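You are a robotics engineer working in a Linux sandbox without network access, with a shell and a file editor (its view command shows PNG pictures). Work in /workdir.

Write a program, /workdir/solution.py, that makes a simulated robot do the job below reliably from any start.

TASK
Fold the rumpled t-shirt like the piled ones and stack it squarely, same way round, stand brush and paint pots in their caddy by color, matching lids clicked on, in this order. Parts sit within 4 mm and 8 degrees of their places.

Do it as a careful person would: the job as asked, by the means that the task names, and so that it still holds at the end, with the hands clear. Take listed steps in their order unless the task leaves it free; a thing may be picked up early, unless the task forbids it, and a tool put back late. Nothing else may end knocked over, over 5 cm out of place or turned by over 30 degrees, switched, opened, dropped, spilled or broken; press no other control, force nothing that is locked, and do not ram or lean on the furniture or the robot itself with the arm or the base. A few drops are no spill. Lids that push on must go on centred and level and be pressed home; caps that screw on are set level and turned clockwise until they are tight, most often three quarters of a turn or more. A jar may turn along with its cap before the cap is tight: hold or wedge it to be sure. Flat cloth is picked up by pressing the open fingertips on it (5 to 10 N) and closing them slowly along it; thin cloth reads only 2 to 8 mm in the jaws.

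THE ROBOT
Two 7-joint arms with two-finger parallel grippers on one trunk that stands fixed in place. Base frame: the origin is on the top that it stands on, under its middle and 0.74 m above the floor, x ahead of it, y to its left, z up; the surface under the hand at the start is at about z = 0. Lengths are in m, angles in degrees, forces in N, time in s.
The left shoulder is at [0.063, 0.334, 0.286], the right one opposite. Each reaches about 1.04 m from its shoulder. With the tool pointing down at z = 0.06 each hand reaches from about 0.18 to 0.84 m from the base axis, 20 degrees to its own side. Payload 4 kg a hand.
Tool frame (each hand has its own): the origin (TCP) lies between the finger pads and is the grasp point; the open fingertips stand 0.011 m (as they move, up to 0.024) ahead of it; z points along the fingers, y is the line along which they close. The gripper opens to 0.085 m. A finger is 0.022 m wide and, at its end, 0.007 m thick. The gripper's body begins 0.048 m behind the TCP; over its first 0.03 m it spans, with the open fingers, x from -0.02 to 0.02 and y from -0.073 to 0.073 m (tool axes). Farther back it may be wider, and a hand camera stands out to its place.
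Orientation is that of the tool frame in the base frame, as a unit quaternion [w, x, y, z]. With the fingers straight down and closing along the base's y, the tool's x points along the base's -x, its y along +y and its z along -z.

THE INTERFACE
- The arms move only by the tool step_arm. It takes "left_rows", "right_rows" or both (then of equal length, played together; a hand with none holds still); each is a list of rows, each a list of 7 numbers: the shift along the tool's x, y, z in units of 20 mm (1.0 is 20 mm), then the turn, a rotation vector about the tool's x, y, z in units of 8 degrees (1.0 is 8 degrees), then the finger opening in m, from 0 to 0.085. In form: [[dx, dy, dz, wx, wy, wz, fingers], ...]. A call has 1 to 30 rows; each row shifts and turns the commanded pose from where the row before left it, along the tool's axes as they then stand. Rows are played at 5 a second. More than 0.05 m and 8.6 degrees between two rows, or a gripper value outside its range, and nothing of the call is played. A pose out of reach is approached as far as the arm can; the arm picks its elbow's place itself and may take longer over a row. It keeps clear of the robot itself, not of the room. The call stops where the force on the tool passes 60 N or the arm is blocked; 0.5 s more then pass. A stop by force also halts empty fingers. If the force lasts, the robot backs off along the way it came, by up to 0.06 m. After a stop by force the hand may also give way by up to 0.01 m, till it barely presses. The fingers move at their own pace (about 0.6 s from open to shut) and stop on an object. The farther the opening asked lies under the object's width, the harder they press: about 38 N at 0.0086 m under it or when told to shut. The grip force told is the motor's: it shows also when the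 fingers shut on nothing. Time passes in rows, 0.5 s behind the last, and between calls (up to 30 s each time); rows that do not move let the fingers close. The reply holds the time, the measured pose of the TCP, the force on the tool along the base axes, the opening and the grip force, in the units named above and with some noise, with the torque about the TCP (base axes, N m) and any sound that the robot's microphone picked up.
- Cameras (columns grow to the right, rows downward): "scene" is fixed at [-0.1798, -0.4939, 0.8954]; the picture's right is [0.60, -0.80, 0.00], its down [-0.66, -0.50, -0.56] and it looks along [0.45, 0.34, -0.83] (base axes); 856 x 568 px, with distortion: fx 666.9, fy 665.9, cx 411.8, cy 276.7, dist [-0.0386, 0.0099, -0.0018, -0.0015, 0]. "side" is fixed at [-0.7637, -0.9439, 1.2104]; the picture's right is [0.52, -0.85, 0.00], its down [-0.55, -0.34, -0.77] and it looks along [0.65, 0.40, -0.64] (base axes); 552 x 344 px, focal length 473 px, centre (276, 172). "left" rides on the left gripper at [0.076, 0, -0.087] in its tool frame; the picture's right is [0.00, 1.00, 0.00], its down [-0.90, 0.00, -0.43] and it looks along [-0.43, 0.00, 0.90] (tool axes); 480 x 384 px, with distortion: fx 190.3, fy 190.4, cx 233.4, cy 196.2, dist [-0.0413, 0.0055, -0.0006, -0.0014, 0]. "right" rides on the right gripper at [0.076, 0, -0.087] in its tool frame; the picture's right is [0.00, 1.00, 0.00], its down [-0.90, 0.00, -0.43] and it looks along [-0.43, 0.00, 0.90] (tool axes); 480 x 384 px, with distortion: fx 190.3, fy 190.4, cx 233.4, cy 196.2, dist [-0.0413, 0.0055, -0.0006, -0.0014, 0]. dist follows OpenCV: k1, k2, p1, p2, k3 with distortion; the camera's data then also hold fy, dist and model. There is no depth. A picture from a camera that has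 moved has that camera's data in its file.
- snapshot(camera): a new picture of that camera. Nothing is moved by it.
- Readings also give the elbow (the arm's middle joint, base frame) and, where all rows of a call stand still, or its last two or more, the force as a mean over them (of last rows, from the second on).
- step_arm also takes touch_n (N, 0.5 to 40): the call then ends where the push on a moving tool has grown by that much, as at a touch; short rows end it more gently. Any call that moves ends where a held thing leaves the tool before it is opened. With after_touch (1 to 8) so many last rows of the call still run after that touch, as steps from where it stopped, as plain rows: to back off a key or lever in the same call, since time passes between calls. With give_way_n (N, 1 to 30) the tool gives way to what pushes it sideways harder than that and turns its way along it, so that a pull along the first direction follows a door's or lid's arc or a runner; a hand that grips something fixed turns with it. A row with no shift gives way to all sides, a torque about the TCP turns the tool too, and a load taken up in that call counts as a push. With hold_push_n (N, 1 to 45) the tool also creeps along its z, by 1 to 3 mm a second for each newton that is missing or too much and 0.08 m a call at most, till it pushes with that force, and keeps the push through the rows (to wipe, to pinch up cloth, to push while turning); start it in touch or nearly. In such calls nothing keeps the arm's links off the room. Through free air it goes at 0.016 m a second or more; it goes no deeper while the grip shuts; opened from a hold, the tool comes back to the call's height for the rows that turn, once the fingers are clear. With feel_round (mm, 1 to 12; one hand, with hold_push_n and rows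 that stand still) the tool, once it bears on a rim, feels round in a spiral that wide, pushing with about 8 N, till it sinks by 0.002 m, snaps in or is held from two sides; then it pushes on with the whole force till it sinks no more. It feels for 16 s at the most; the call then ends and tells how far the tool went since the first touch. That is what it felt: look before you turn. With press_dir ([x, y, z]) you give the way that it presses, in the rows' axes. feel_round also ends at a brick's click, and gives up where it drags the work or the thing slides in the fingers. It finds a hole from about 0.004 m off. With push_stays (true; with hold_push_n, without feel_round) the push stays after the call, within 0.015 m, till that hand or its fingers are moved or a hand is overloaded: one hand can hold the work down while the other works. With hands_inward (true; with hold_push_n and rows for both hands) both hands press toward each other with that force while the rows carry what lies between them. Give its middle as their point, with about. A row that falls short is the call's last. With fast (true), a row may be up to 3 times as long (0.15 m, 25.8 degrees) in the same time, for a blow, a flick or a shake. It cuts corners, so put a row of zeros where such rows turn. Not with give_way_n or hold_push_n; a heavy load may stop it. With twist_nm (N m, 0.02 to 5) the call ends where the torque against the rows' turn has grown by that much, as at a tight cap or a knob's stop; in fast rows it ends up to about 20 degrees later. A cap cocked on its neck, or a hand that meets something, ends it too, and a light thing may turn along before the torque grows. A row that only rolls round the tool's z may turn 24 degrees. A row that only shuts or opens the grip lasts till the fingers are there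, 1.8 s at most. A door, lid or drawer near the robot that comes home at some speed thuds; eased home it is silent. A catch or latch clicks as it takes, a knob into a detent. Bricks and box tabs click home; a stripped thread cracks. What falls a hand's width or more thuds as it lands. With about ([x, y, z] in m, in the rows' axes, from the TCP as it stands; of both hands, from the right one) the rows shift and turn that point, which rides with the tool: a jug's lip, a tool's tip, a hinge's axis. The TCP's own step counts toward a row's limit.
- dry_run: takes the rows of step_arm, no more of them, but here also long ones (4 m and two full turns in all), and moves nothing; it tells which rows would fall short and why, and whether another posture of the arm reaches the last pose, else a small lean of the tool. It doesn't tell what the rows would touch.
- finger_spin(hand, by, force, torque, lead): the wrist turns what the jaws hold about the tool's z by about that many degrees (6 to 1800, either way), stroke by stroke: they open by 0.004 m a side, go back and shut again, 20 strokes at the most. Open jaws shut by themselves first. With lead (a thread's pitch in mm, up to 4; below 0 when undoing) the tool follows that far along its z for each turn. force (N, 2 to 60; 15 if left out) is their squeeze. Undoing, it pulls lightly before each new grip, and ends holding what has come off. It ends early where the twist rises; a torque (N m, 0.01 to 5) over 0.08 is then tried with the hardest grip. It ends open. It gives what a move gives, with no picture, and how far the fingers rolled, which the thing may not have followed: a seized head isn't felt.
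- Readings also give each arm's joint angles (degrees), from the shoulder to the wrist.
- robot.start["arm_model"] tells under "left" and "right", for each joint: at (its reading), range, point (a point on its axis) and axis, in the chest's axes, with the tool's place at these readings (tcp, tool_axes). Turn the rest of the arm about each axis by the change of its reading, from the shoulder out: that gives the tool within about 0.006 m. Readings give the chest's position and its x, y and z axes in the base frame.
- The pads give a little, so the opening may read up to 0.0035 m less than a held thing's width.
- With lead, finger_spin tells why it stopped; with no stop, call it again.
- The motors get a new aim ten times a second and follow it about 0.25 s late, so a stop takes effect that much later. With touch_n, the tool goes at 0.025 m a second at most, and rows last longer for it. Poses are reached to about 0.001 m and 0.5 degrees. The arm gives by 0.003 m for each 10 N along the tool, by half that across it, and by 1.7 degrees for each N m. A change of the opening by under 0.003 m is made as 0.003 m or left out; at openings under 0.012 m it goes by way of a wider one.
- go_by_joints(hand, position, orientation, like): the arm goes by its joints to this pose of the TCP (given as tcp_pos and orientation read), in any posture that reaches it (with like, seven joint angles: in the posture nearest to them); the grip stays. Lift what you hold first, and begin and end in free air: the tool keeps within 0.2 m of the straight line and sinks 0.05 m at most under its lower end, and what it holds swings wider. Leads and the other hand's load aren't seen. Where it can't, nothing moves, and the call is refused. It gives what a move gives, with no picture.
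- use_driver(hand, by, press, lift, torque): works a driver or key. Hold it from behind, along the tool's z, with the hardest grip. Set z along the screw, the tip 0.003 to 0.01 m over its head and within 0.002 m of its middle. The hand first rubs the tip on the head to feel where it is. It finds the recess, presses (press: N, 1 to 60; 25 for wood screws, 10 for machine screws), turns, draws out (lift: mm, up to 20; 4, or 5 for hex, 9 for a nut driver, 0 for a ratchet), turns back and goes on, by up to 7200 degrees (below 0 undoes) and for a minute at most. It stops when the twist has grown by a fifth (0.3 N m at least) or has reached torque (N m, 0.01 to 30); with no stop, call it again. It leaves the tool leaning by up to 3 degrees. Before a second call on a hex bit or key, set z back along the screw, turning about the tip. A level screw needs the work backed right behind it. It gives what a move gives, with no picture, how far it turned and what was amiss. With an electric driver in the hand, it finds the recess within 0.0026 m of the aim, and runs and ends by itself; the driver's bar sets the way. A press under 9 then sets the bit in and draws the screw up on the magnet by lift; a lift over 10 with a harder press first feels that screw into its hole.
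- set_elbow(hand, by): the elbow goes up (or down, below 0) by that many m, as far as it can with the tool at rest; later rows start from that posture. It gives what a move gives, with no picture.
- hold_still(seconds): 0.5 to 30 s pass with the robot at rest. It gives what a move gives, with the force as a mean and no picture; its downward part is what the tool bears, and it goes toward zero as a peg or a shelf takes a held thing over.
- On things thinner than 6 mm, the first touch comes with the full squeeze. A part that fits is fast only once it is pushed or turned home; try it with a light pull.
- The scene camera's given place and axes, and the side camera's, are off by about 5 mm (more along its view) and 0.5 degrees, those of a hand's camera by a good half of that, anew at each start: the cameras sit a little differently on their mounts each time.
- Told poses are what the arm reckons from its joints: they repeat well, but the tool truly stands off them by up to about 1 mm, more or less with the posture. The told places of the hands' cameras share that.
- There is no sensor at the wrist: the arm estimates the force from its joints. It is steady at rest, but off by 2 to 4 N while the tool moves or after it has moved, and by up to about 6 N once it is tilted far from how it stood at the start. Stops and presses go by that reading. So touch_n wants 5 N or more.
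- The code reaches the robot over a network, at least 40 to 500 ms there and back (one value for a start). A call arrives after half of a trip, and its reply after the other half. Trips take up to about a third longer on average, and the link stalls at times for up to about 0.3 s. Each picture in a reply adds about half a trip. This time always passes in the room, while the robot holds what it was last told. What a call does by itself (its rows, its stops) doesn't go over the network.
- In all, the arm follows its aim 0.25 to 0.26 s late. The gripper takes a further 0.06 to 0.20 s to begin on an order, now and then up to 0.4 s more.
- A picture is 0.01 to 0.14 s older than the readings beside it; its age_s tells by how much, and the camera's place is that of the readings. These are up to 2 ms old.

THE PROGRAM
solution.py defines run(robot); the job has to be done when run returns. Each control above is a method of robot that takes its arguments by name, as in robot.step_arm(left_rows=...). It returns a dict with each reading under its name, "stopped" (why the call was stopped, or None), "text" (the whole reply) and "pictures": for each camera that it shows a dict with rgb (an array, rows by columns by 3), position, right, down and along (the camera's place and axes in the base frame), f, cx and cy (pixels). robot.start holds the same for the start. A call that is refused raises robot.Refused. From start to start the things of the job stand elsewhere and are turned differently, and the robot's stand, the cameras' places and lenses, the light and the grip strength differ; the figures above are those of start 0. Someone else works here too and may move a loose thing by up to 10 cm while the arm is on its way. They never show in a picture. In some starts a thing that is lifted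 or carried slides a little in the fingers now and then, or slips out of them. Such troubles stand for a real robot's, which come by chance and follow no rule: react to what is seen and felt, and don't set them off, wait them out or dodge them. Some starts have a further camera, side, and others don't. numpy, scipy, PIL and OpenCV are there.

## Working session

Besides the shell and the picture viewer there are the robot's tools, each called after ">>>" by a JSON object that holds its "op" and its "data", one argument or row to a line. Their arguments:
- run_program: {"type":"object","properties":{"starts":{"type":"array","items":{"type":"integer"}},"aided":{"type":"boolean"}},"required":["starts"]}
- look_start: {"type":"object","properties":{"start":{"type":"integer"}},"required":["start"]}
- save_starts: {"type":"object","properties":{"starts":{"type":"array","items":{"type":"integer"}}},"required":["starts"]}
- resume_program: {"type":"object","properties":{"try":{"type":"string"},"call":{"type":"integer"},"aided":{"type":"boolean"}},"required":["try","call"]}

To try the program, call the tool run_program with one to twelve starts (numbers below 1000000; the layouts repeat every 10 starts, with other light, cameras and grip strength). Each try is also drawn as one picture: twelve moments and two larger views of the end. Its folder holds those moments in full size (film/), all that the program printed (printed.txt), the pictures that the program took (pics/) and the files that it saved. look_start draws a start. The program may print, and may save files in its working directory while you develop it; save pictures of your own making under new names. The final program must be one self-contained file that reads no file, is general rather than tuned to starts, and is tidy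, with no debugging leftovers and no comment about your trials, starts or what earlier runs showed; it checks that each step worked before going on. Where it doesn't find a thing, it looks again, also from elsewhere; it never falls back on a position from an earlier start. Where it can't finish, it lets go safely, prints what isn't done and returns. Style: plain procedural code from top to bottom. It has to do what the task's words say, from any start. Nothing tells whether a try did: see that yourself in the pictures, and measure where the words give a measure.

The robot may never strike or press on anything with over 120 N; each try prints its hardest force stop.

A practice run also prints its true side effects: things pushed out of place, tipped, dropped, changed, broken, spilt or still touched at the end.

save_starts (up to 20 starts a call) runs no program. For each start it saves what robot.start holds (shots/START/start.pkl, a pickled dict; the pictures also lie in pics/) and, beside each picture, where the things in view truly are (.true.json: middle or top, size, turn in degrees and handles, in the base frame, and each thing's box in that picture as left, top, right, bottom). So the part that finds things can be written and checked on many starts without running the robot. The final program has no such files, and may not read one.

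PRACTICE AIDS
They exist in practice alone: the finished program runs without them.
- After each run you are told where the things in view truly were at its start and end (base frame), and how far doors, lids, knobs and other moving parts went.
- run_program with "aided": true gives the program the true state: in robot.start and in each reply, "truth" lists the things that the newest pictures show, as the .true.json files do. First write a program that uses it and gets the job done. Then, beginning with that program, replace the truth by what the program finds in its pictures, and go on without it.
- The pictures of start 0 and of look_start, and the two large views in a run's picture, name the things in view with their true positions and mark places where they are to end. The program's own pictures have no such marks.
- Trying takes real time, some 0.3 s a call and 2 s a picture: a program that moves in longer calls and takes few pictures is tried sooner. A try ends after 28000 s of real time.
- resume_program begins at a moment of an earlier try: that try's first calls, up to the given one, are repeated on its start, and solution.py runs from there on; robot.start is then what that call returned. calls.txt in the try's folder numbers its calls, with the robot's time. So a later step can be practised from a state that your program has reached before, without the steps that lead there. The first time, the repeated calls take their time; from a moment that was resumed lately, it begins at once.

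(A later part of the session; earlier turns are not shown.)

```bash
cd /workdir; cat src/c_paint_see.py src/d_paint_do.py src/z_run.py
```

```text
# ---------------------------------------------------------------- seeing the paint things

BOARD_TOP, CADDY_TOP = 0.006, 0.03
HEIGHT = {"brush": 0.072, "pot": 0.044, "lid": 0.012, "hole": 0.0}
RADIUS = {"brush": 0.009, "pot": 0.02, "lid": 0.0235}
SEEN_RADIUS = {"pot": 0.0192, "lid": 0.0228, "hole": 0.021}
SEAT = {"brush": 0.01, "pot": 0.012, "lid": 0.049, "hole": CADDY_TOP}
# In the caddy's own axes: three holes for pots, each with a colour label beside it, then the brush's.
CADDY_HALF = np.array([0.106, 0.032])
HOLES = np.array([[-0.0757, 0.006], [-0.0199, 0.006], [0.0359, 0.006], [0.0859, 0.006]])
HOLE_RADII = (0.021, 0.021, 0.021, 0.01)
BRUSH_HOLE = 3
LABEL_ASIDE = np.array([0, -0.0295])


def fit_circle(picture, middle, radius, kind, reach=0.004):
    """Fit a level circle to a "pot"'s rim, a "hole" or a "lid"'s outline: middle, radius, share that fits."""
    middle = np.array(middle, float)
    spokes = at_height(toward(np.arange(0, 360, 6)), 0)
    design = spokes + [0, 0, 1]
    # Where a lid's side faces the camera, its outline is its lower edge.
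    lower = np.outer(spokes @ (picture["position"] - middle) > radius, [0, 0, HEIGHT["lid"] * (kind == "lid")])
    pixel = length(picture["position"] - middle) / picture["f"]
    for span in (reach, 2.5 * pixel, 2 * pixel):
        offsets = np.arange(-span - 3 * pixel, span + 3 * pixel, 0.1 * pixel)
        colours = sample(picture, (middle - lower)[:, None] + spokes[:, None] * (radius + offsets)[:, None])
        seen = ndimage.minimum_filter1d(np.isfinite(colours).all((1, 2)), 3, mode="wrap")
        colours = ndimage.convolve1d(np.nan_to_num(colours), [0.25, 0.5, 0.25], axis=0, mode="wrap")
        if kind == "pot":
            response = -ndimage.gaussian_filter1d(colours[..., 2], 7, order=2) * 50
        elif kind == "hole":
            response = ndimage.gaussian_filter1d(colours[..., 0], 5, order=1) * 10
        else:
            response = length(ndimage.gaussian_filter1d(tint(colours), 8, axis=1, order=1)) * 1000
        found = offsets[30:-30][response[:, 30:-30].argmax(1)]
        strength = np.maximum(response[:, 30:-30].max(1), 0) * seen
        trust = np.minimum(strength / max(np.median(strength), 3), 1)
        weight = trust
        for scale in (2, 1, 0.5, 0.4, 0.4):
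            change = np.linalg.lstsq(design * weight[:, None], found * weight, rcond=None)[0]
            miss = found - design @ change
            weight = trust / (1 + (miss / pixel / scale) ** 2)
        middle[:2] += change[:2]
        radius += change[2]
    return middle, radius, np.mean((abs(miss) < 0.6 * pixel) & (trust > 0.3))


def ring(image, radius):
    """For each pixel, the values at 24 places round it."""
    shifts = np.round(toward(np.arange(0, 360, 15)) * radius).astype(int)
    return np.stack([np.roll(image, tuple(shift), (0, 1)) for shift in shifts])


def mostly(values):
    """The level that three quarters of the values round a ring reach."""
    return np.sort(np.nan_to_num(values, nan=-9), 0)[len(values) // 4]


def peaks(score, least, apart):
    """Indices of the local maxima over least, best first."""
    score = np.nan_to_num(score, nan=-np.inf)
    places = np.argwhere((score == ndimage.maximum_filter(score, apart)) & (score > least))
    return sorted(map(tuple, places), key=lambda place: -score[place])


def patch_colour(picture, points):
    """The colour of a patch, from the part with the least glare."""
    colours = sample(picture, points).reshape(-1, 3)
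    return np.median(colours[np.argsort(colours.min(1))[:len(colours) // 3]], 0)


def discs_in(picture, around, kind, foot):
    """Open pots, lids or holes near a place, best first: (middle of the top, colour)."""
    pitch, wanted, top = 0.00125, SEEN_RADIUS[kind], foot + HEIGHT[kind]
    points = at_height(grid(around, 0.18, pitch), top)
    colours = sample(picture, points)
    if np.isnan(colours).all():
        return []
    if kind == "pot":
        blue = np.log(colours[..., 2] + 12)
        inner, rim, outer = (ring(blue, (wanted + step) / pitch) for step in (-0.004, 0, 0.004))
        # Glare pales the paint inside the rim, and the bare table outside it is as white as the rim.
        outer = np.minimum(outer, np.nanpercentile(blue, 85) - 0.55)
        score = mostly(np.minimum(rim - inner + 0.15, rim - outer) + 0.2 * (rim - inner)) - 0.1
    elif kind == "hole":
        red = np.log(colours[..., 0] + 12)
        inner, outer = (ring(red, (wanted + step) / pitch) for step in (-0.002, 0.002))
        score = mostly(outer - inner)
    else:
        tints = tint(smooth(colours))
        inner, outer = (ring(tints, (wanted + step) / pitch) for step in (-0.004, 0.004))
        score = mostly(length(outer - inner)) - np.median(length(inner - tints), 0)
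    found = []
    for place in peaks(score, 0.05, 25)[:14]:
        middle, radius, share = fit_circle(picture, points[place], wanted, kind)
        colour = patch_colour(picture, at_height(grid(middle, 0.011, 0.002), top))
        if share > 0.45 and abs(radius / wanted - 1) < 0.09 and np.isfinite(colour).all():
            found.append((middle, colour))
    return found


def brush_in(picture, around, foot):
    """The middle of the top of the standing brush's red handle, or None."""
    points = at_height(grid(around, 0.18, 0.001), foot + HEIGHT["brush"] - 0.016)
    tints = tint(smooth(sample(picture, points)))
    red = (tints[..., 0] > 0.6) & (tints[..., 0] + tints[..., 1] > 0.35)
    labels, count = ndimage.label(ndimage.binary_opening(red, iterations=4))
    unseen = ndimage.binary_dilation(np.isnan(tints[..., 0]), iterations=3)
    blobs = [blob for blob in (labels == k + 1 for k in range(count))
             if 150 < blob.sum() < 1000 and not unseen[blob].any()]
    if not blobs:
        return None
    return points[max(blobs, key=lambda blob: tints[blob, 0].mean())].mean(0) + [0, 0, 0.016]


def slide_in(picture, kind, top):
    """How far a held pot or brush has slid down from where its top was, by the edges of its top."""
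    slides = np.arange(-0.003, 0.021, 0.0005)
    away = heading(top - picture["position"])

    def tints(angle, inset):
        edge = top[:2] + toward(angle + np.arange(-20, 21, 5)) * (RADIUS[kind] - inset)
        return tint(sample(picture, np.array([at_height(edge, top[2] - slide) for slide in slides]), True).mean(1))

    if kind == "brush":
        step = (tints(away, 0.002) - tints(away, -0.002))[:, 0]
    else:
        step = sum((tints(angle, 0.001) - tints(angle, 0.005))[:, 1:] @ [1, 2.5] for angle in (away, away + 180))
    return slides[np.nan_to_num(step).argmax()]


def holes_of(caddy):
    return at_height(caddy[0] + turned(HOLES, caddy[1]), CADDY_TOP)


def holes_in(picture, caddy):
    """The caddy's empty holes that show clearly, by their number."""
    fits = [fit_circle(picture, hole, radius, "hole", 0.006) for hole, radius in zip(holes_of(caddy), HOLE_RADII)]
    return {number: middle for number, (middle, radius, share) in enumerate(fits)
            if share > 0.65 and abs(radius - HOLE_RADII[number]) < 0.0014}


def label_colours(picture, caddy):
    patch = grid((0, 0), 0.012, 0.002) * [1, 0.15] + LABEL_ASIDE
    return np.array([patch_colour(picture, at_height(caddy[0] + turned(hole + patch, caddy[1]), CADDY_TOP))
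                     for hole in HOLES[:3]])


def labels_show(picture, caddy):
    """Whether a label shows where the caddy would have it, once the labels are known."""
    return job["labels"] is None or (length(tint(label_colours(picture, caddy)) - tint(job["labels"])) < 0.25).any()


def caddy_in(picture, around, last):
    """Find the caddy by its row of three: its (middle, heading) and what shows in each place.

    Its brush hole tells which way round it stands; once that is filled, its last heading does.
    """
    discs = []
    for kind in ("pot", "lid", "hole"):
        for top, colour in discs_in(picture, around, kind, SEAT[kind]):
            if all(length(project(picture, top) - project(picture, other[1])) > 12 for other in discs):
                discs.append((kind, top, colour))
    rows = []
    for row in itertools.permutations(discs, 3):
        places = np.array([top[:2] for _, top, _ in row])
        angle = heading(places[2] - places[0])
        caddy = (places - turned(HOLES[:3], angle)).mean(0), angle
        miss = length(holes_of(caddy)[:3, :2] - places).max()
        if miss < 0.0045 and (BRUSH_HOLE in holes_in(picture, caddy) if last is None
                              else abs(wrap(angle - last[1])) < 90 and labels_show(picture, caddy)):
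            rows.append((miss, caddy, row))
    return min(rows, key=lambda each: each[0])[1:] if rows else (None, None)


# ---------------------------------------------------------------- brush, pots and lids

PAINT_HAND = "right"
CLOSE_VIEW, CADDY_VIEW, WIDE_VIEW = 0.135, 0.17, 0.25
GRIP_DEPTH = {"brush": 0.022, "pot": 0.017, "lid": 0.0105}


def paint_yaw(point):
    """A yaw that keeps the camera on the arm's side and the fingers beside the caddy's row."""
    if job["caddy"] is None:
        return bearing(PAINT_HAND, point) + 250
    out = bearing(PAINT_HAND, job["caddy"][0])
    along = wrap(job["caddy"][1], out + 275, 180)
    return min(np.clip(out + 310, along - 20, along + 20), bearing(PAINT_HAND, point) + 338)


def paint_view(target, z, yaw=None, slant=0.15):
    yaw = paint_yaw(target) if yaw is None else yaw
    rise = [way(z=CLOSE_VIEW)] if pose_of(PAINT_HAND)[2] < CLOSE_VIEW - 0.01 else []
    move(PAINT_HAND, *rise, view_pose(PAINT_HAND, target, z, yaw, slant))
    return look(PAINT_HAND)


def search_places(first):
    """Where to look: at first, then round it on the sides that face the robot."""
    steps = ((0, 0), (-0.02, 0.12), (-0.04, -0.12), (-0.12, 0.0), (-0.05, 0.24), (-0.12, -0.2))
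    return [first[:2] + turned(step, bearing(PAINT_HAND, first)) for step in steps]


def middle_label(caddy):
    return caddy[0] + turned(HOLES[1] + LABEL_ASIDE, caddy[1])


def find_caddy():
    """Look for the caddy till it shows from close above. Returns what is in its three pot holes."""
    last = job["caddy"]
    first = SHOULDER[PAINT_HAND][:2] + 0.33 * toward(-15) if last is None else last[0]
    tries = [] if last is None else [(middle_label(last), CADDY_VIEW)]
    for around, z in tries + [(place, WIDE_VIEW) for place in search_places(first)]:
        for _ in range(3):
            caddy, contents = caddy_in(paint_view(around, z), around, last)
            if caddy is None:
                break
            if z < WIDE_VIEW and length(middle_label(caddy) - around) < 0.025:
                job["caddy"] = caddy
                return contents
            around, z = middle_label(caddy), CADDY_VIEW
    raise RuntimeError("the caddy is not to be seen")


def calibrate_camera():
    """Find how the hand's camera sits on its mount, from views of the caddy's holes at three yaws."""
    for _ in range(3):
        find_caddy()
        middle, angle = job["caddy"]
        pictures = [paint_view(middle, 0.16, paint_yaw(middle) - turn) for turn in (200, 100, 0)]
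        marks = [(view, number, project(picture, hole)) for view, picture in enumerate(pictures)
                 for number, hole in holes_in(picture, job["caddy"]).items()]

        def misses(guess):
            holes = holes_of((guess[6:8], np.degrees(guess[8])))
            cameras = [corrected(picture, guess) for picture in pictures]
            pixels = [project(cameras[view], holes[number]) - pixel for view, number, pixel in marks]
            return np.r_[np.ravel(pixels) / 0.3, guess[:3] / 0.003, guess[3:6] / 0.005]

        fit = least_squares(misses, np.r_[np.zeros(6), middle, np.radians(angle)], x_scale=0.001, loss="soft_l1")
        if len({view for view, _, _ in marks}) > 1 and np.sqrt(np.mean(fit.fun ** 2)) < 2:
            job["mount"][PAINT_HAND] = job["mount"][PAINT_HAND] + fit.x[:6]
            job["caddy"] = fit.x[6:8], np.degrees(fit.x[8])
            job["labels"] = label_colours(corrected(pictures[1], fit.x), job["caddy"])
            if len(marks) >= 8 and np.isfinite(job["labels"]).all():
                return
    raise RuntimeError("the caddy's holes and labels cannot be made out")


def hole_for(colour):
    """The number of the hole whose label has the nearest hue. Glare only adds grey, and shade only scales."""
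    hues = [label - label.mean() for label in job["labels"]]
    return int(np.argmin([distance_to_line(colour - colour.mean(), 0.55 * hue, 1.2 * hue) for hue in hues]))


def note_loose_things(picture, around):
    """Remember where the things that are not yet in the caddy show. Returns them as (kind, hole number)."""
    found = [(("brush", BRUSH_HOLE), top) for top in [brush_in(picture, around, BOARD_TOP)] if top is not None]
    taken = list(project(picture, at_height(holes_of(job["caddy"]), SEAT["pot"] + HEIGHT["pot"])))
    for kind in ("pot", "lid"):
        for top, colour in discs_in(picture, around, kind, BOARD_TOP):
            if length(np.array(taken) - project(picture, top)).min() > 12:
                found.append(((kind, hole_for(colour)), top))
                taken.append(project(picture, top))
    found = {thing: top for thing, top in reversed(found) if thing not in job["seated"]
             and (abs(turned(top[:2] - job["caddy"][0], -job["caddy"][1])) > CADDY_HALF).any()}
    job["last seen"].update(found)
    return found


def find_thing(kind, number):
    """Look for a loose thing till it shows from close above. Returns the middle of its top."""
    tries = [(job["last seen"][kind, number], CLOSE_VIEW)] if (kind, number) in job["last seen"] else []
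    beside_caddy = job["caddy"][0] + turned((0, -0.11), job["caddy"][1])
    for around, z in tries + [(place, WIDE_VIEW) for place in search_places(beside_caddy)]:
        for _ in range(4):
            top = note_loose_things(paint_view(around, z), around).get((kind, number))
            if top is None:
                break
            if z < WIDE_VIEW and length(top[:2] - around[:2]) < (0.004 if kind == "brush" else 0.015):
                return top
            around, z = top, CLOSE_VIEW
    raise RuntimeError(f"a {kind} is not to be seen")


def grip_yaw(top, kind):
    """The yaw that leaves the fingers most room among the neighbours."""
    neighbours = [(other[:2], RADIUS[each]) for (each, _), other in job["last seen"].items()
                  if (each != "lid" or kind == "lid") and length(other[:2] - top[:2]) > 0.025]
    neighbours += [(hole[:2], 0.034) for hole in holes_of(job["caddy"])]
    usual = paint_yaw(top)

    def merit(yaw):
        side = toward(yaw + 90) * (RADIUS[kind] + 0.02)
        room = min(distance_to_line(other, top[:2] - side, top[:2] + side) - radius for other, radius in neighbours)
        return min(room, 0.012) - 1e-5 * abs(yaw - usual)

    return max([usual, *(bearing(PAINT_HAND, top) + np.arange(170, 341, 5))], key=merit)


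def holding(kind):
    return abs(opening_of(PAINT_HAND) + 0.001 - 2 * RADIUS[kind]) < 0.004


def let_go(kind):
    move(PAINT_HAND, way(opening=2 * RADIUS[kind] + 0.011))
    move(PAINT_HAND, way(z=max(pose_of(PAINT_HAND)[2] + 0.02, CLOSE_VIEW)))


def take(kind, number):
    """Grip a loose thing by its top. Returns where its top is in the tool's axes, or None."""
    top = find_thing(kind, number)
    yaw = grip_yaw(top, kind)
    lean = reach_lean(PAINT_HAND, top, yaw)
    axes = tool_axes(way(yaw=yaw, lean=lean))
    place = top - axes[:, 2] * tip_ahead(2 * RADIUS[kind]) + [0, 0, 0.011 * abs(axes[2, 0]) - GRIP_DEPTH[kind]]
    move(PAINT_HAND, way(place[:2], yaw=yaw, lean=lean, opening=2 * RADIUS[kind] + 0.016),
         way(z=place[2] + GRIP_DEPTH[kind] + 0.008))
    if not move(PAINT_HAND, way(place), stride=0.005, touch_n=9):
        move(PAINT_HAND, way(z=CLOSE_VIEW))
        return None
    move(PAINT_HAND, way(place, opening=0))
    if not holding(kind):
        let_go(kind)
        return None
    now = pose_of(PAINT_HAND)
    return (top - now[:3]) @ tool_axes(now) * [1, 0, 1]


def carry(kind, number, held, target):
    """Bring the held thing, level and just over what stands on its way, to a little above target."""
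    now = pose_of(PAINT_HAND)
    yaw = paint_yaw(target)
    lean = turned(now[4:6], yaw - now[3])
    to_foot = tool_axes(way(yaw=yaw, lean=lean)) @ held - [0, 0, HEIGHT[kind]]
    place = target - to_foot
    tops = [top[2] for thing, top in job["last seen"].items() if thing != (kind, number)
            and distance_to_line(top[:2], now[:2], place[:2]) < RADIUS[thing[0]] + RADIUS[kind] + 0.013]
    over = max(CADDY_TOP, target[2], *tops) + GRIP_DEPTH[kind] + 0.003 - to_foot[2]
    return (move(PAINT_HAND, way(z=max(over, now[2] + 0.02)), way(place[:2], yaw=yaw, lean=lean), stride=0.025)
            and move(PAINT_HAND, way(place + [0, 0, GRIP_DEPTH[kind]]), stride=0.02) and holding(kind))


def foot_height(kind, held):
    now = pose_of(PAINT_HAND)
    return now[2] + (tool_axes(now) @ held)[2] - HEIGHT[kind]


def after_slide(kind, held):
    """Where the held thing's top is in the tool's axes by now."""
    now = pose_of(PAINT_HAND)
    axes = tool_axes(now)
    return held - axes[2] * slide_in(look(PAINT_HAND), kind, now[:3] + axes @ held)


def lower(by):
    move(PAINT_HAND, way(z=pose_of(PAINT_HAND)[2] - by), stride=0.004, touch_n=7)


def put_back(kind, number, held):
    """Stand the held thing where it was taken from, to take it anew."""
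    if holding(kind) and carry(kind, number, held, at_height(job["last seen"][kind, number], BOARD_TOP + 0.005)):
        lower(GRIP_DEPTH[kind] + 0.018)
    let_go(kind)


def target_for(kind, number):
    """The middle of the hole that a thing goes in, or of the rim that a lid goes on; None if it is covered."""
    hole = holes_of(job["caddy"])[number]
    picture = paint_view(hole, CLOSE_VIEW, slant=0.25 if number == BRUSH_HOLE else 0.15)
    if kind != "lid":
        return holes_in(picture, job["caddy"]).get(number)
    rims = [top for top, _ in discs_in(picture, hole, "pot", SEAT["pot"]) if length(top[:2] - hole[:2]) < 0.008]
    return rims[0] if rims else None


def is_seated(kind, number):
    """Whether the thing is seen at its place in the caddy."""
    contents = find_caddy()
    if kind != "brush":
        return contents[number][0] == kind and hole_for(contents[number][2]) == number
    hole = holes_of(job["caddy"])[number]
    top = brush_in(paint_view(hole, CLOSE_VIEW + 0.02, slant=0.25), hole, SEAT[kind])
    return top is not None and length(top[:2] - hole[:2]) < 0.008


def note_seated(kind, number):
    job["seated"].append((kind, number))
    job["last seen"][kind, number] = at_height(holes_of(job["caddy"])[number], SEAT[kind] + HEIGHT[kind])


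def stand_in_caddy(kind, number):
    for _ in range(6):
        target = target_for(kind, number)
        held = None if target is None else take(kind, number)
        if held is not None:
            if carry(kind, number, held, target):
                lower(GRIP_DEPTH[kind] + 0.028)
                held = after_slide(kind, held)
            if foot_height(kind, held) > CADDY_TOP - 0.008:
                put_back(kind, number, held)
            else:
                let_go(kind)
        if is_seated(kind, number):
            return note_seated(kind, number)
    raise RuntimeError(f"a {kind} does not go into its hole")


def snapped():
    return any("snap" in sound or "click" in sound for sound in job["sounds"])


def press_lid(number):
    """Press a lid that lies on its pot home with the shut fingertips. Tells whether it is down."""
    hole = holes_of(job["caddy"])[number]
    home = SEAT["lid"] + HEIGHT["lid"] + tip_ahead(0)
    move(PAINT_HAND, way(hole[:2], yaw=paint_yaw(hole), lean=(0, 0), opening=0), way(z=home + 0.018))
    lower(0.022)
    push(PAINT_HAND, 36, 2.5)
    down = snapped() or abs(pose_of(PAINT_HAND)[2] - home) < 0.002
    move(PAINT_HAND, way(z=CLOSE_VIEW), way(opening=OPEN))
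    return down


def click_lid_on(number):
    for _ in range(6):
        target = target_for("lid", number)
        held = None if target is None else take("lid", number)
        job["sounds"].clear()
        if held is not None:
            if carry("lid", number, held, target):
                lower(GRIP_DEPTH["lid"] + 0.012)
                if holding("lid") and foot_height("lid", held) > SEAT["lid"] - 0.001:
                    push(PAINT_HAND, 28, 2)
                if holding("lid") and not snapped() and foot_height("lid", held) > SEAT["lid"] + 0.002:
                    push(PAINT_HAND, 30, 1, feel_round=3)
            if not snapped() and abs(foot_height("lid", held) - SEAT["lid"]) > 0.004:
                put_back("lid", number, held)
            else:
                let_go("lid")
        if is_seated("lid", number) and (snapped() or press_lid(number)):
            return note_seated("lid", number)
    raise RuntimeError("a lid does not click on")


def fill_caddy():
    calibrate_camera()
    stand_in_caddy("brush", BRUSH_HOLE)
    for number in range(3):
        stand_in_caddy("pot", number)


def close_pots():
    for number in range(3):
        click_lid_on(number)


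# ---------------------------------------------------------------- the whole job

def clear_hands():
    """Set down what a hand still holds, open the fingers and lift the hands clear."""
    for hand in HANDS:
        if opening_of(hand) > job["opening"][hand] + 0.001:
            move(hand, way(z=LAID_HEIGHT), stride=0.005, touch_n=6)
            move(hand, way(opening=min(opening_of(hand) + 0.02, OPEN)))
        move(hand, way(z=max(pose_of(hand)[2], 0.2)), way(opening=OPEN))


def run(robot):
    job.update({"robot": robot, "readings": dict(robot.start), "sounds": [],
                "opening": dict.fromkeys(HANDS, OPEN), "mount": dict.fromkeys(HANDS, np.zeros(6)),
                "wall": None, "caddy": None, "labels": None, "seated": [], "last seen": {}})
    steps = [("fold the shirt and stack it", fold_shirt),
             ("stand the brush and the pots in the caddy", fill_caddy),
             ("click the lids on", close_pots)]
    while steps:
        try:
            steps[0][1]()
        except (RuntimeError, robot.Refused) as trouble:
            print(f"Stopped: {trouble}. Not done: {'; '.join(name for name, _ in steps)}.")
            break
        steps.pop(0)
    clear_hands()
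```

```bash
cd /workdir; cat spy.py viz.py devinit.py rows.py mont.py lay_view.sh; ls runs; ls start0/pics
```

```text
"""dev only: log the robot's calls"""
import numpy as np, time, builtins, os
np.set_printoptions(precision=4, suppress=True, linewidth=220)
def log(*a):
    with open('log.txt','a') as f: builtins.print(*a,file=f)
def startno(): return int(os.getcwd().split('start')[-1].split('_')[0])
class Spy:
    def __init__(s,r): s.r=r; s.start=r.start; s.Refused=r.Refused; s.n=0; s.truth=r.start.get('truth'); s.t0=time.time()
    def __getattr__(s,name):
        f=getattr(s.r,name)
        def g(**k):
            r=f(**k); s.n+=1
            if r.get('truth'): s.truth=r['truth']
            if name=='snapshot': log(f'#{s.n} snap',k['camera']); return r
            if name=='dry_run': log(f'#{s.n} dry',r['text'][:150]); return r
            o={a:b for a,b in k.items() if 'rows' not in a and a not in('position','orientation','like','press_dir')}
            hs=[h for h in('left','right') if h+'_rows' in k or k.get('hand')==h] or ['left','right']
            extra=[l.replace('hand out of reach, approached as far as the arm can','SHORT')[:200] for l in r['text'].split('\n') if not l.startswith(('left_','right_','chest','time_s','stop')) and 'allow a turn' not in l]
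            log(f"#{s.n} t={r['time_s']} rt={time.time()-s.t0:.0f}",o or '',*[f"{h[0]}{r[h+'_tcp_pos']} F{r[h+'_wrist_force']} o={r[h+'_opening']}/{r[h+'_gripper_force']} q3={r[h+'_joint angles'][2]:.0f} ev={(r[h+'_elbow'][0]+r[h+'_elbow'][1])*.707:.2f}" for h in hs],'STOP '+r['stopped'].replace('the force on the tool changed by as much as was asked','touch').split(';')[0][:100] if r['stopped'] else '',extra or '')
            return r
        return g
    def thing(s,name):
        for t in s.truth or []:
            if t['name']==name: return t
def trace(M,*names):
    import functools
    for n in names:
        def mk(f,n):
            def g(*a,**k):
                r=f(*a,**k)
                sh=lambda x: '<pic>' if isinstance(x,dict) else f'<{x.shape}>' if isinstance(x,np.ndarray) and x.size>12 else '('+', '.join(map(sh,x))+')' if isinstance(x,(tuple,list)) else f'{x:.4f}' if isinstance(x,float) else str(x).replace('\n','')
                log(n.upper(),*map(sh,a),'->',sh(r)); return r
            return g
        setattr(M,n,mk(getattr(M,n),n))
"""dev only: save top views of what the program sees"""
import numpy as np, cv2, os
from spy import log
S={'n':0,'im':None}
def px(p):
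    q=(np.asarray(p)[...,:2]-S['c']); r=np.array([.7071,-.7071]); u=np.array([.7071,.7071])
    return np.stack([S['w']/2+q@r/S['res'],S['h']/2-q@u/S['res']],-1).round().astype(int)
def flush():
    if S['im'] is not None: cv2.imwrite(f"m{S['n']:02d}.png",S['im'][...,::-1])
def top(M,pic,c,pieces=(),w=400,h=340,res=0.0016,z=0.004):
    S.update(n=S['n']+1,c=np.array(c[:2]),w=w,h=h,res=res)
    a=(np.arange(w)-w/2)*res; b=(h/2-np.arange(h))*res
    P=S['c']+a[None,:,None]*np.array([.7071,-.7071])+b[:,None,None]*np.array([.7071,.7071])
    im=np.nan_to_num(M.sample(pic,M.at_height(P,z),True)).clip(0,255); im=(im*min(1.6,170/np.median(im))).clip(0,255).astype(np.uint8).copy()
    for pc in pieces:
        m=np.zeros((h,w),np.uint8); q=px(pc['points']); k=(q>=0).all(1)&(q[:,0]<w)&(q[:,1]<h); m[q[k,1],q[k,0]]=1
        m=cv2.morphologyEx(m,cv2.MORPH_CLOSE,np.ones((5,5)))
        q=px(pc['creases']); k=(q>=0).all(1)&(q[:,0]<w)&(q[:,1]<h); im[q[k,1],q[k,0]]=(255,255,255)
        cv2.drawContours(im,cv2.findContours(m,cv2.RETR_EXTERNAL,cv2.CHAIN_APPROX_NONE)[0],-1,(0,255,0) if pc['whole'] else (255,0,0),1)
    S['im']=im; flush(); log('MAP',S['n'])
def mark(p,col=(255,255,0),t=None):
    if S['im'] is None: return
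    cv2.drawMarker(S['im'],tuple(map(int,px(p))),col,cv2.MARKER_CROSS,9,1)
    if t: cv2.putText(S['im'],t,tuple(map(int,px(p)+[4,-4])),0,0.4,col,1)
    flush()
def hook(M,robot):
    f=M.pieces_in
    def g(pic,around,z):
        pics=[pic]; r=f(pic,around,z); small=bool(r) and np.ptp(max(r,key=lambda p:len(p['points']))['points'],axis=0).max()<0.3 and pics[-1]['position'][2]<0.42
        top(M,pics[-1],around,r,z=z,res=0.001 if small else 0.0016)
        t=robot.thing('purple t-shirt')
        if t and 'own_corners' in t:
            for n,p in zip(('H','h','S','s','N'),t['own_corners']+[t['neck']]): mark(p,(0,255,255),n)
            log('TRUTH',{k:v for k,v in t.items() if k in('centre','top_z','lies_open','size')})
        return r
    M.pieces_in=g
    p=M.pinch
    def q(places,*a,**k):
        for h in places: mark(places[h],t=h[0].upper())
        r=p(places,*a,**k); log('PINCH',places,a,r); return r
    M.pinch=q
import sys; sys.path.insert(0,'/workdir')
import main as M, viz
from main import *
from spy import *
def init(robot,wall=None,opening=None):
    robot=Spy(robot); viz.hook(M,robot)
    job.update(robot=robot,readings=dict(robot.start),opening=opening or {h:OPEN for h in HANDS},mount={h:np.zeros(6) for h in HANDS},sounds=[],caddy=None,labels=None,seated=[],wall=wall)
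    job['last seen']={}
    return robot
def shot(robot,cam,name):
    r=robot.snapshot(camera=cam); cv2.imwrite(name+'.png',r['pictures'][cam]['rgb'][...,::-1])
    t=robot.thing('purple t-shirt')
    if t: log('T',name,{k:t.get(k) for k in('centre','top_z','own_corners','neck','lies_open')})
    return r['pictures'][cam]
def oblique(robot,middle,angle,name):
    """two slanting close views of the pile"""
    ims=[]
    for yaw,z in ((angle-90,0.17),(angle,0.17)):
        p=way(middle+toward(yaw)*(-0.05),z=z,yaw=yaw,lean=(0,0),opening=OPEN); p[4:6]=reach_lean('left',p[:3])
        move('left',p); pic=look('left')
        c=project(pic,at_height(middle,0.05)).astype(int); im=np.pad(pic['rgb'],((150,150),(150,150),(0,0)))
        ims.append(im[c[1]+30:c[1]+270,c[0]+30:c[0]+270])
    cv2.imwrite(name+'.png',np.hstack(ims)[...,::-1])
import sys,cv2,os,numpy as np
# rows.py out height first last dirs...
out,H,a,b=sys.argv[1],int(sys.argv[2]),int(sys.argv[3]),int(sys.argv[4]); W=int(H*400/340); rows=[]
for d in sys.argv[5:]:
    r=[]
    for m in range(a,b+1):
        f=f'runs/{d}/m{m:02d}.png'
        im=cv2.resize(cv2.imread(f),(W,H),interpolation=cv2.INTER_AREA) if os.path.exists(f) else np.zeros((H,W,3),np.uint8)
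        cv2.putText(im,f'{d.split("start")[1]}.{m}',(2,H-4),0,0.45,(0,0,255),1); r.append(im)
    rows.append(np.hstack(r))
cv2.imwrite(out,np.vstack(rows))
import sys,glob,cv2,numpy as np
# usage: mont.py out cols height files...
out,cols,H=sys.argv[1],int(sys.argv[2]),int(sys.argv[3])
ims=[]
for f in sys.argv[4:]:
    im=cv2.imread(f); im=cv2.resize(im,(int(im.shape[1]*H/im.shape[0]),H),interpolation=cv2.INTER_AREA if H<im.shape[0] else cv2.INTER_CUBIC)
    cv2.putText(im,f.split('/')[-1][:-4],(3,14),0,0.5,(0,255,255),1); ims.append(im)
rows=[np.hstack(ims[i:i+cols]) for i in range(0,len(ims),cols)]
W=max(r.shape[1] for r in rows)
cv2.imwrite(out,np.vstack([np.pad(r,((0,0),(0,W-r.shape[1]),(0,0))) for r in rows]))
R=runs/$1; cat $R/log.txt | cut -c1-220; python - <<EE
import cv2
R='/workdir/$R/'
for n in (5,6,7):
    im=cv2.imread(R+f'a{n}.png')
    if im is not None: cv2.imwrite(R+f'c{n}.png',im[200:460,0:200])
EE
python mont.py v/a.png 4 300 $R/c5.png $R/c7.png $R/m01.png $R/o.png; date
002_start5
003_start0
004_start0
005_start0
005_start16
005_start6
005_start8
006_start6
007_start6
008_start6
009_start6
010_start6
011_start6
012_start6
013_start6
014_start0
014_start1
014_start12
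014_start17
014_start2
014_start3
014_start4
014_start5
014_start6
014_start7
014_start8
014_start9
015_start0
015_start3
015_start6
016_start1
016_start2
016_start4
016_start5
017_start1
017_start2
017_start4
017_start5
017_start6
017_start8
018_start1
018_start2
018_start5
018_start6
019_start2
019_start23
019_start27
019_start29
019_start34
019_start5
020_start12
020_start16
020_start2
020_start6
021_start0
021_start1
021_start3
021_start6
021_start7
021_start9
022_start0
022_start1
022_start3
022_start7
022_start9
023_start0
024_start0
025_start0
026_start0
027_start40
027_start41
027_start42
027_start43
027_start44
027_start45
027_start46
027_start47
027_start48
027_start49
000_left.json
000_left.png
000_right.json
000_right.png
000_scene.json
000_scene.png
000_side.json
000_side.png
```

View /workdir/start0/pics/000_scene.png

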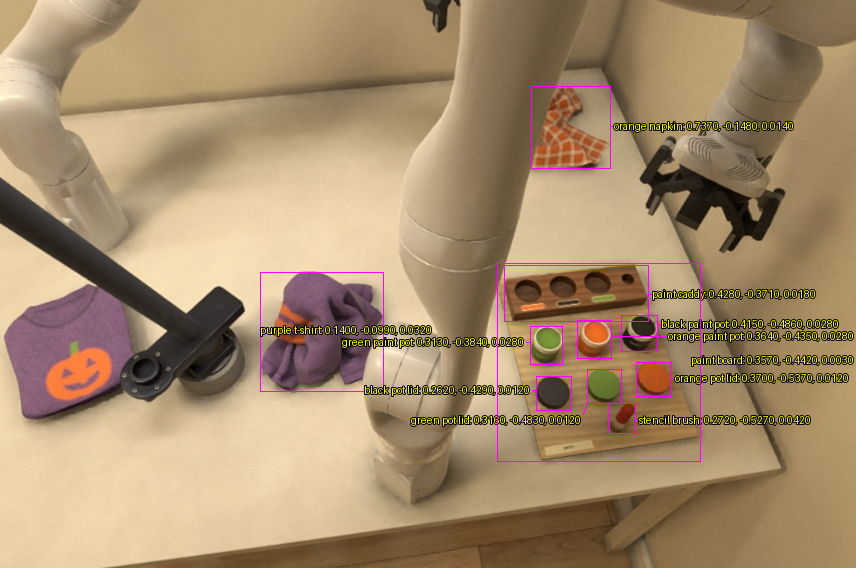

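```bash
cd /workdir; ls runs/027_start44 runs/027_start45; python rows.py v/a.png 200 1 8 027_start44 027_start45 027_start40 027_start48; python rows.py v/b.png 200 9 16 027_start44 027_start45 027_start40 027_start48
```

```text
runs/027_start44:
calls.txt
film
film.png
log.txt
m01.png
m02.png
m03.png
m04.png
m05.png
m06.png
m07.png
m08.png
m09.png
m10.png
m11.png
m12.png
pics
printed.txt
solution.py
stack.png

runs/027_start45:
calls.txt
film
film.png
log.txt
m01.png
m02.png
m03.png
m04.png
m05.png
m06.png
m07.png
m08.png
m09.png
m10.png
m11.png
m12.png
m13.png
m14.png
m15.png
m16.png
m17.png
m18.png
m19.png
m20.png
m21.png
m22.png
m23.png
m24.png
m25.png
m26.png
m27.png
m28.png
m29.png
m30.png
m31.png
m32.png
m33.png
m34.png
m35.png
pics
printed.txt
solution.py
stack.png
```

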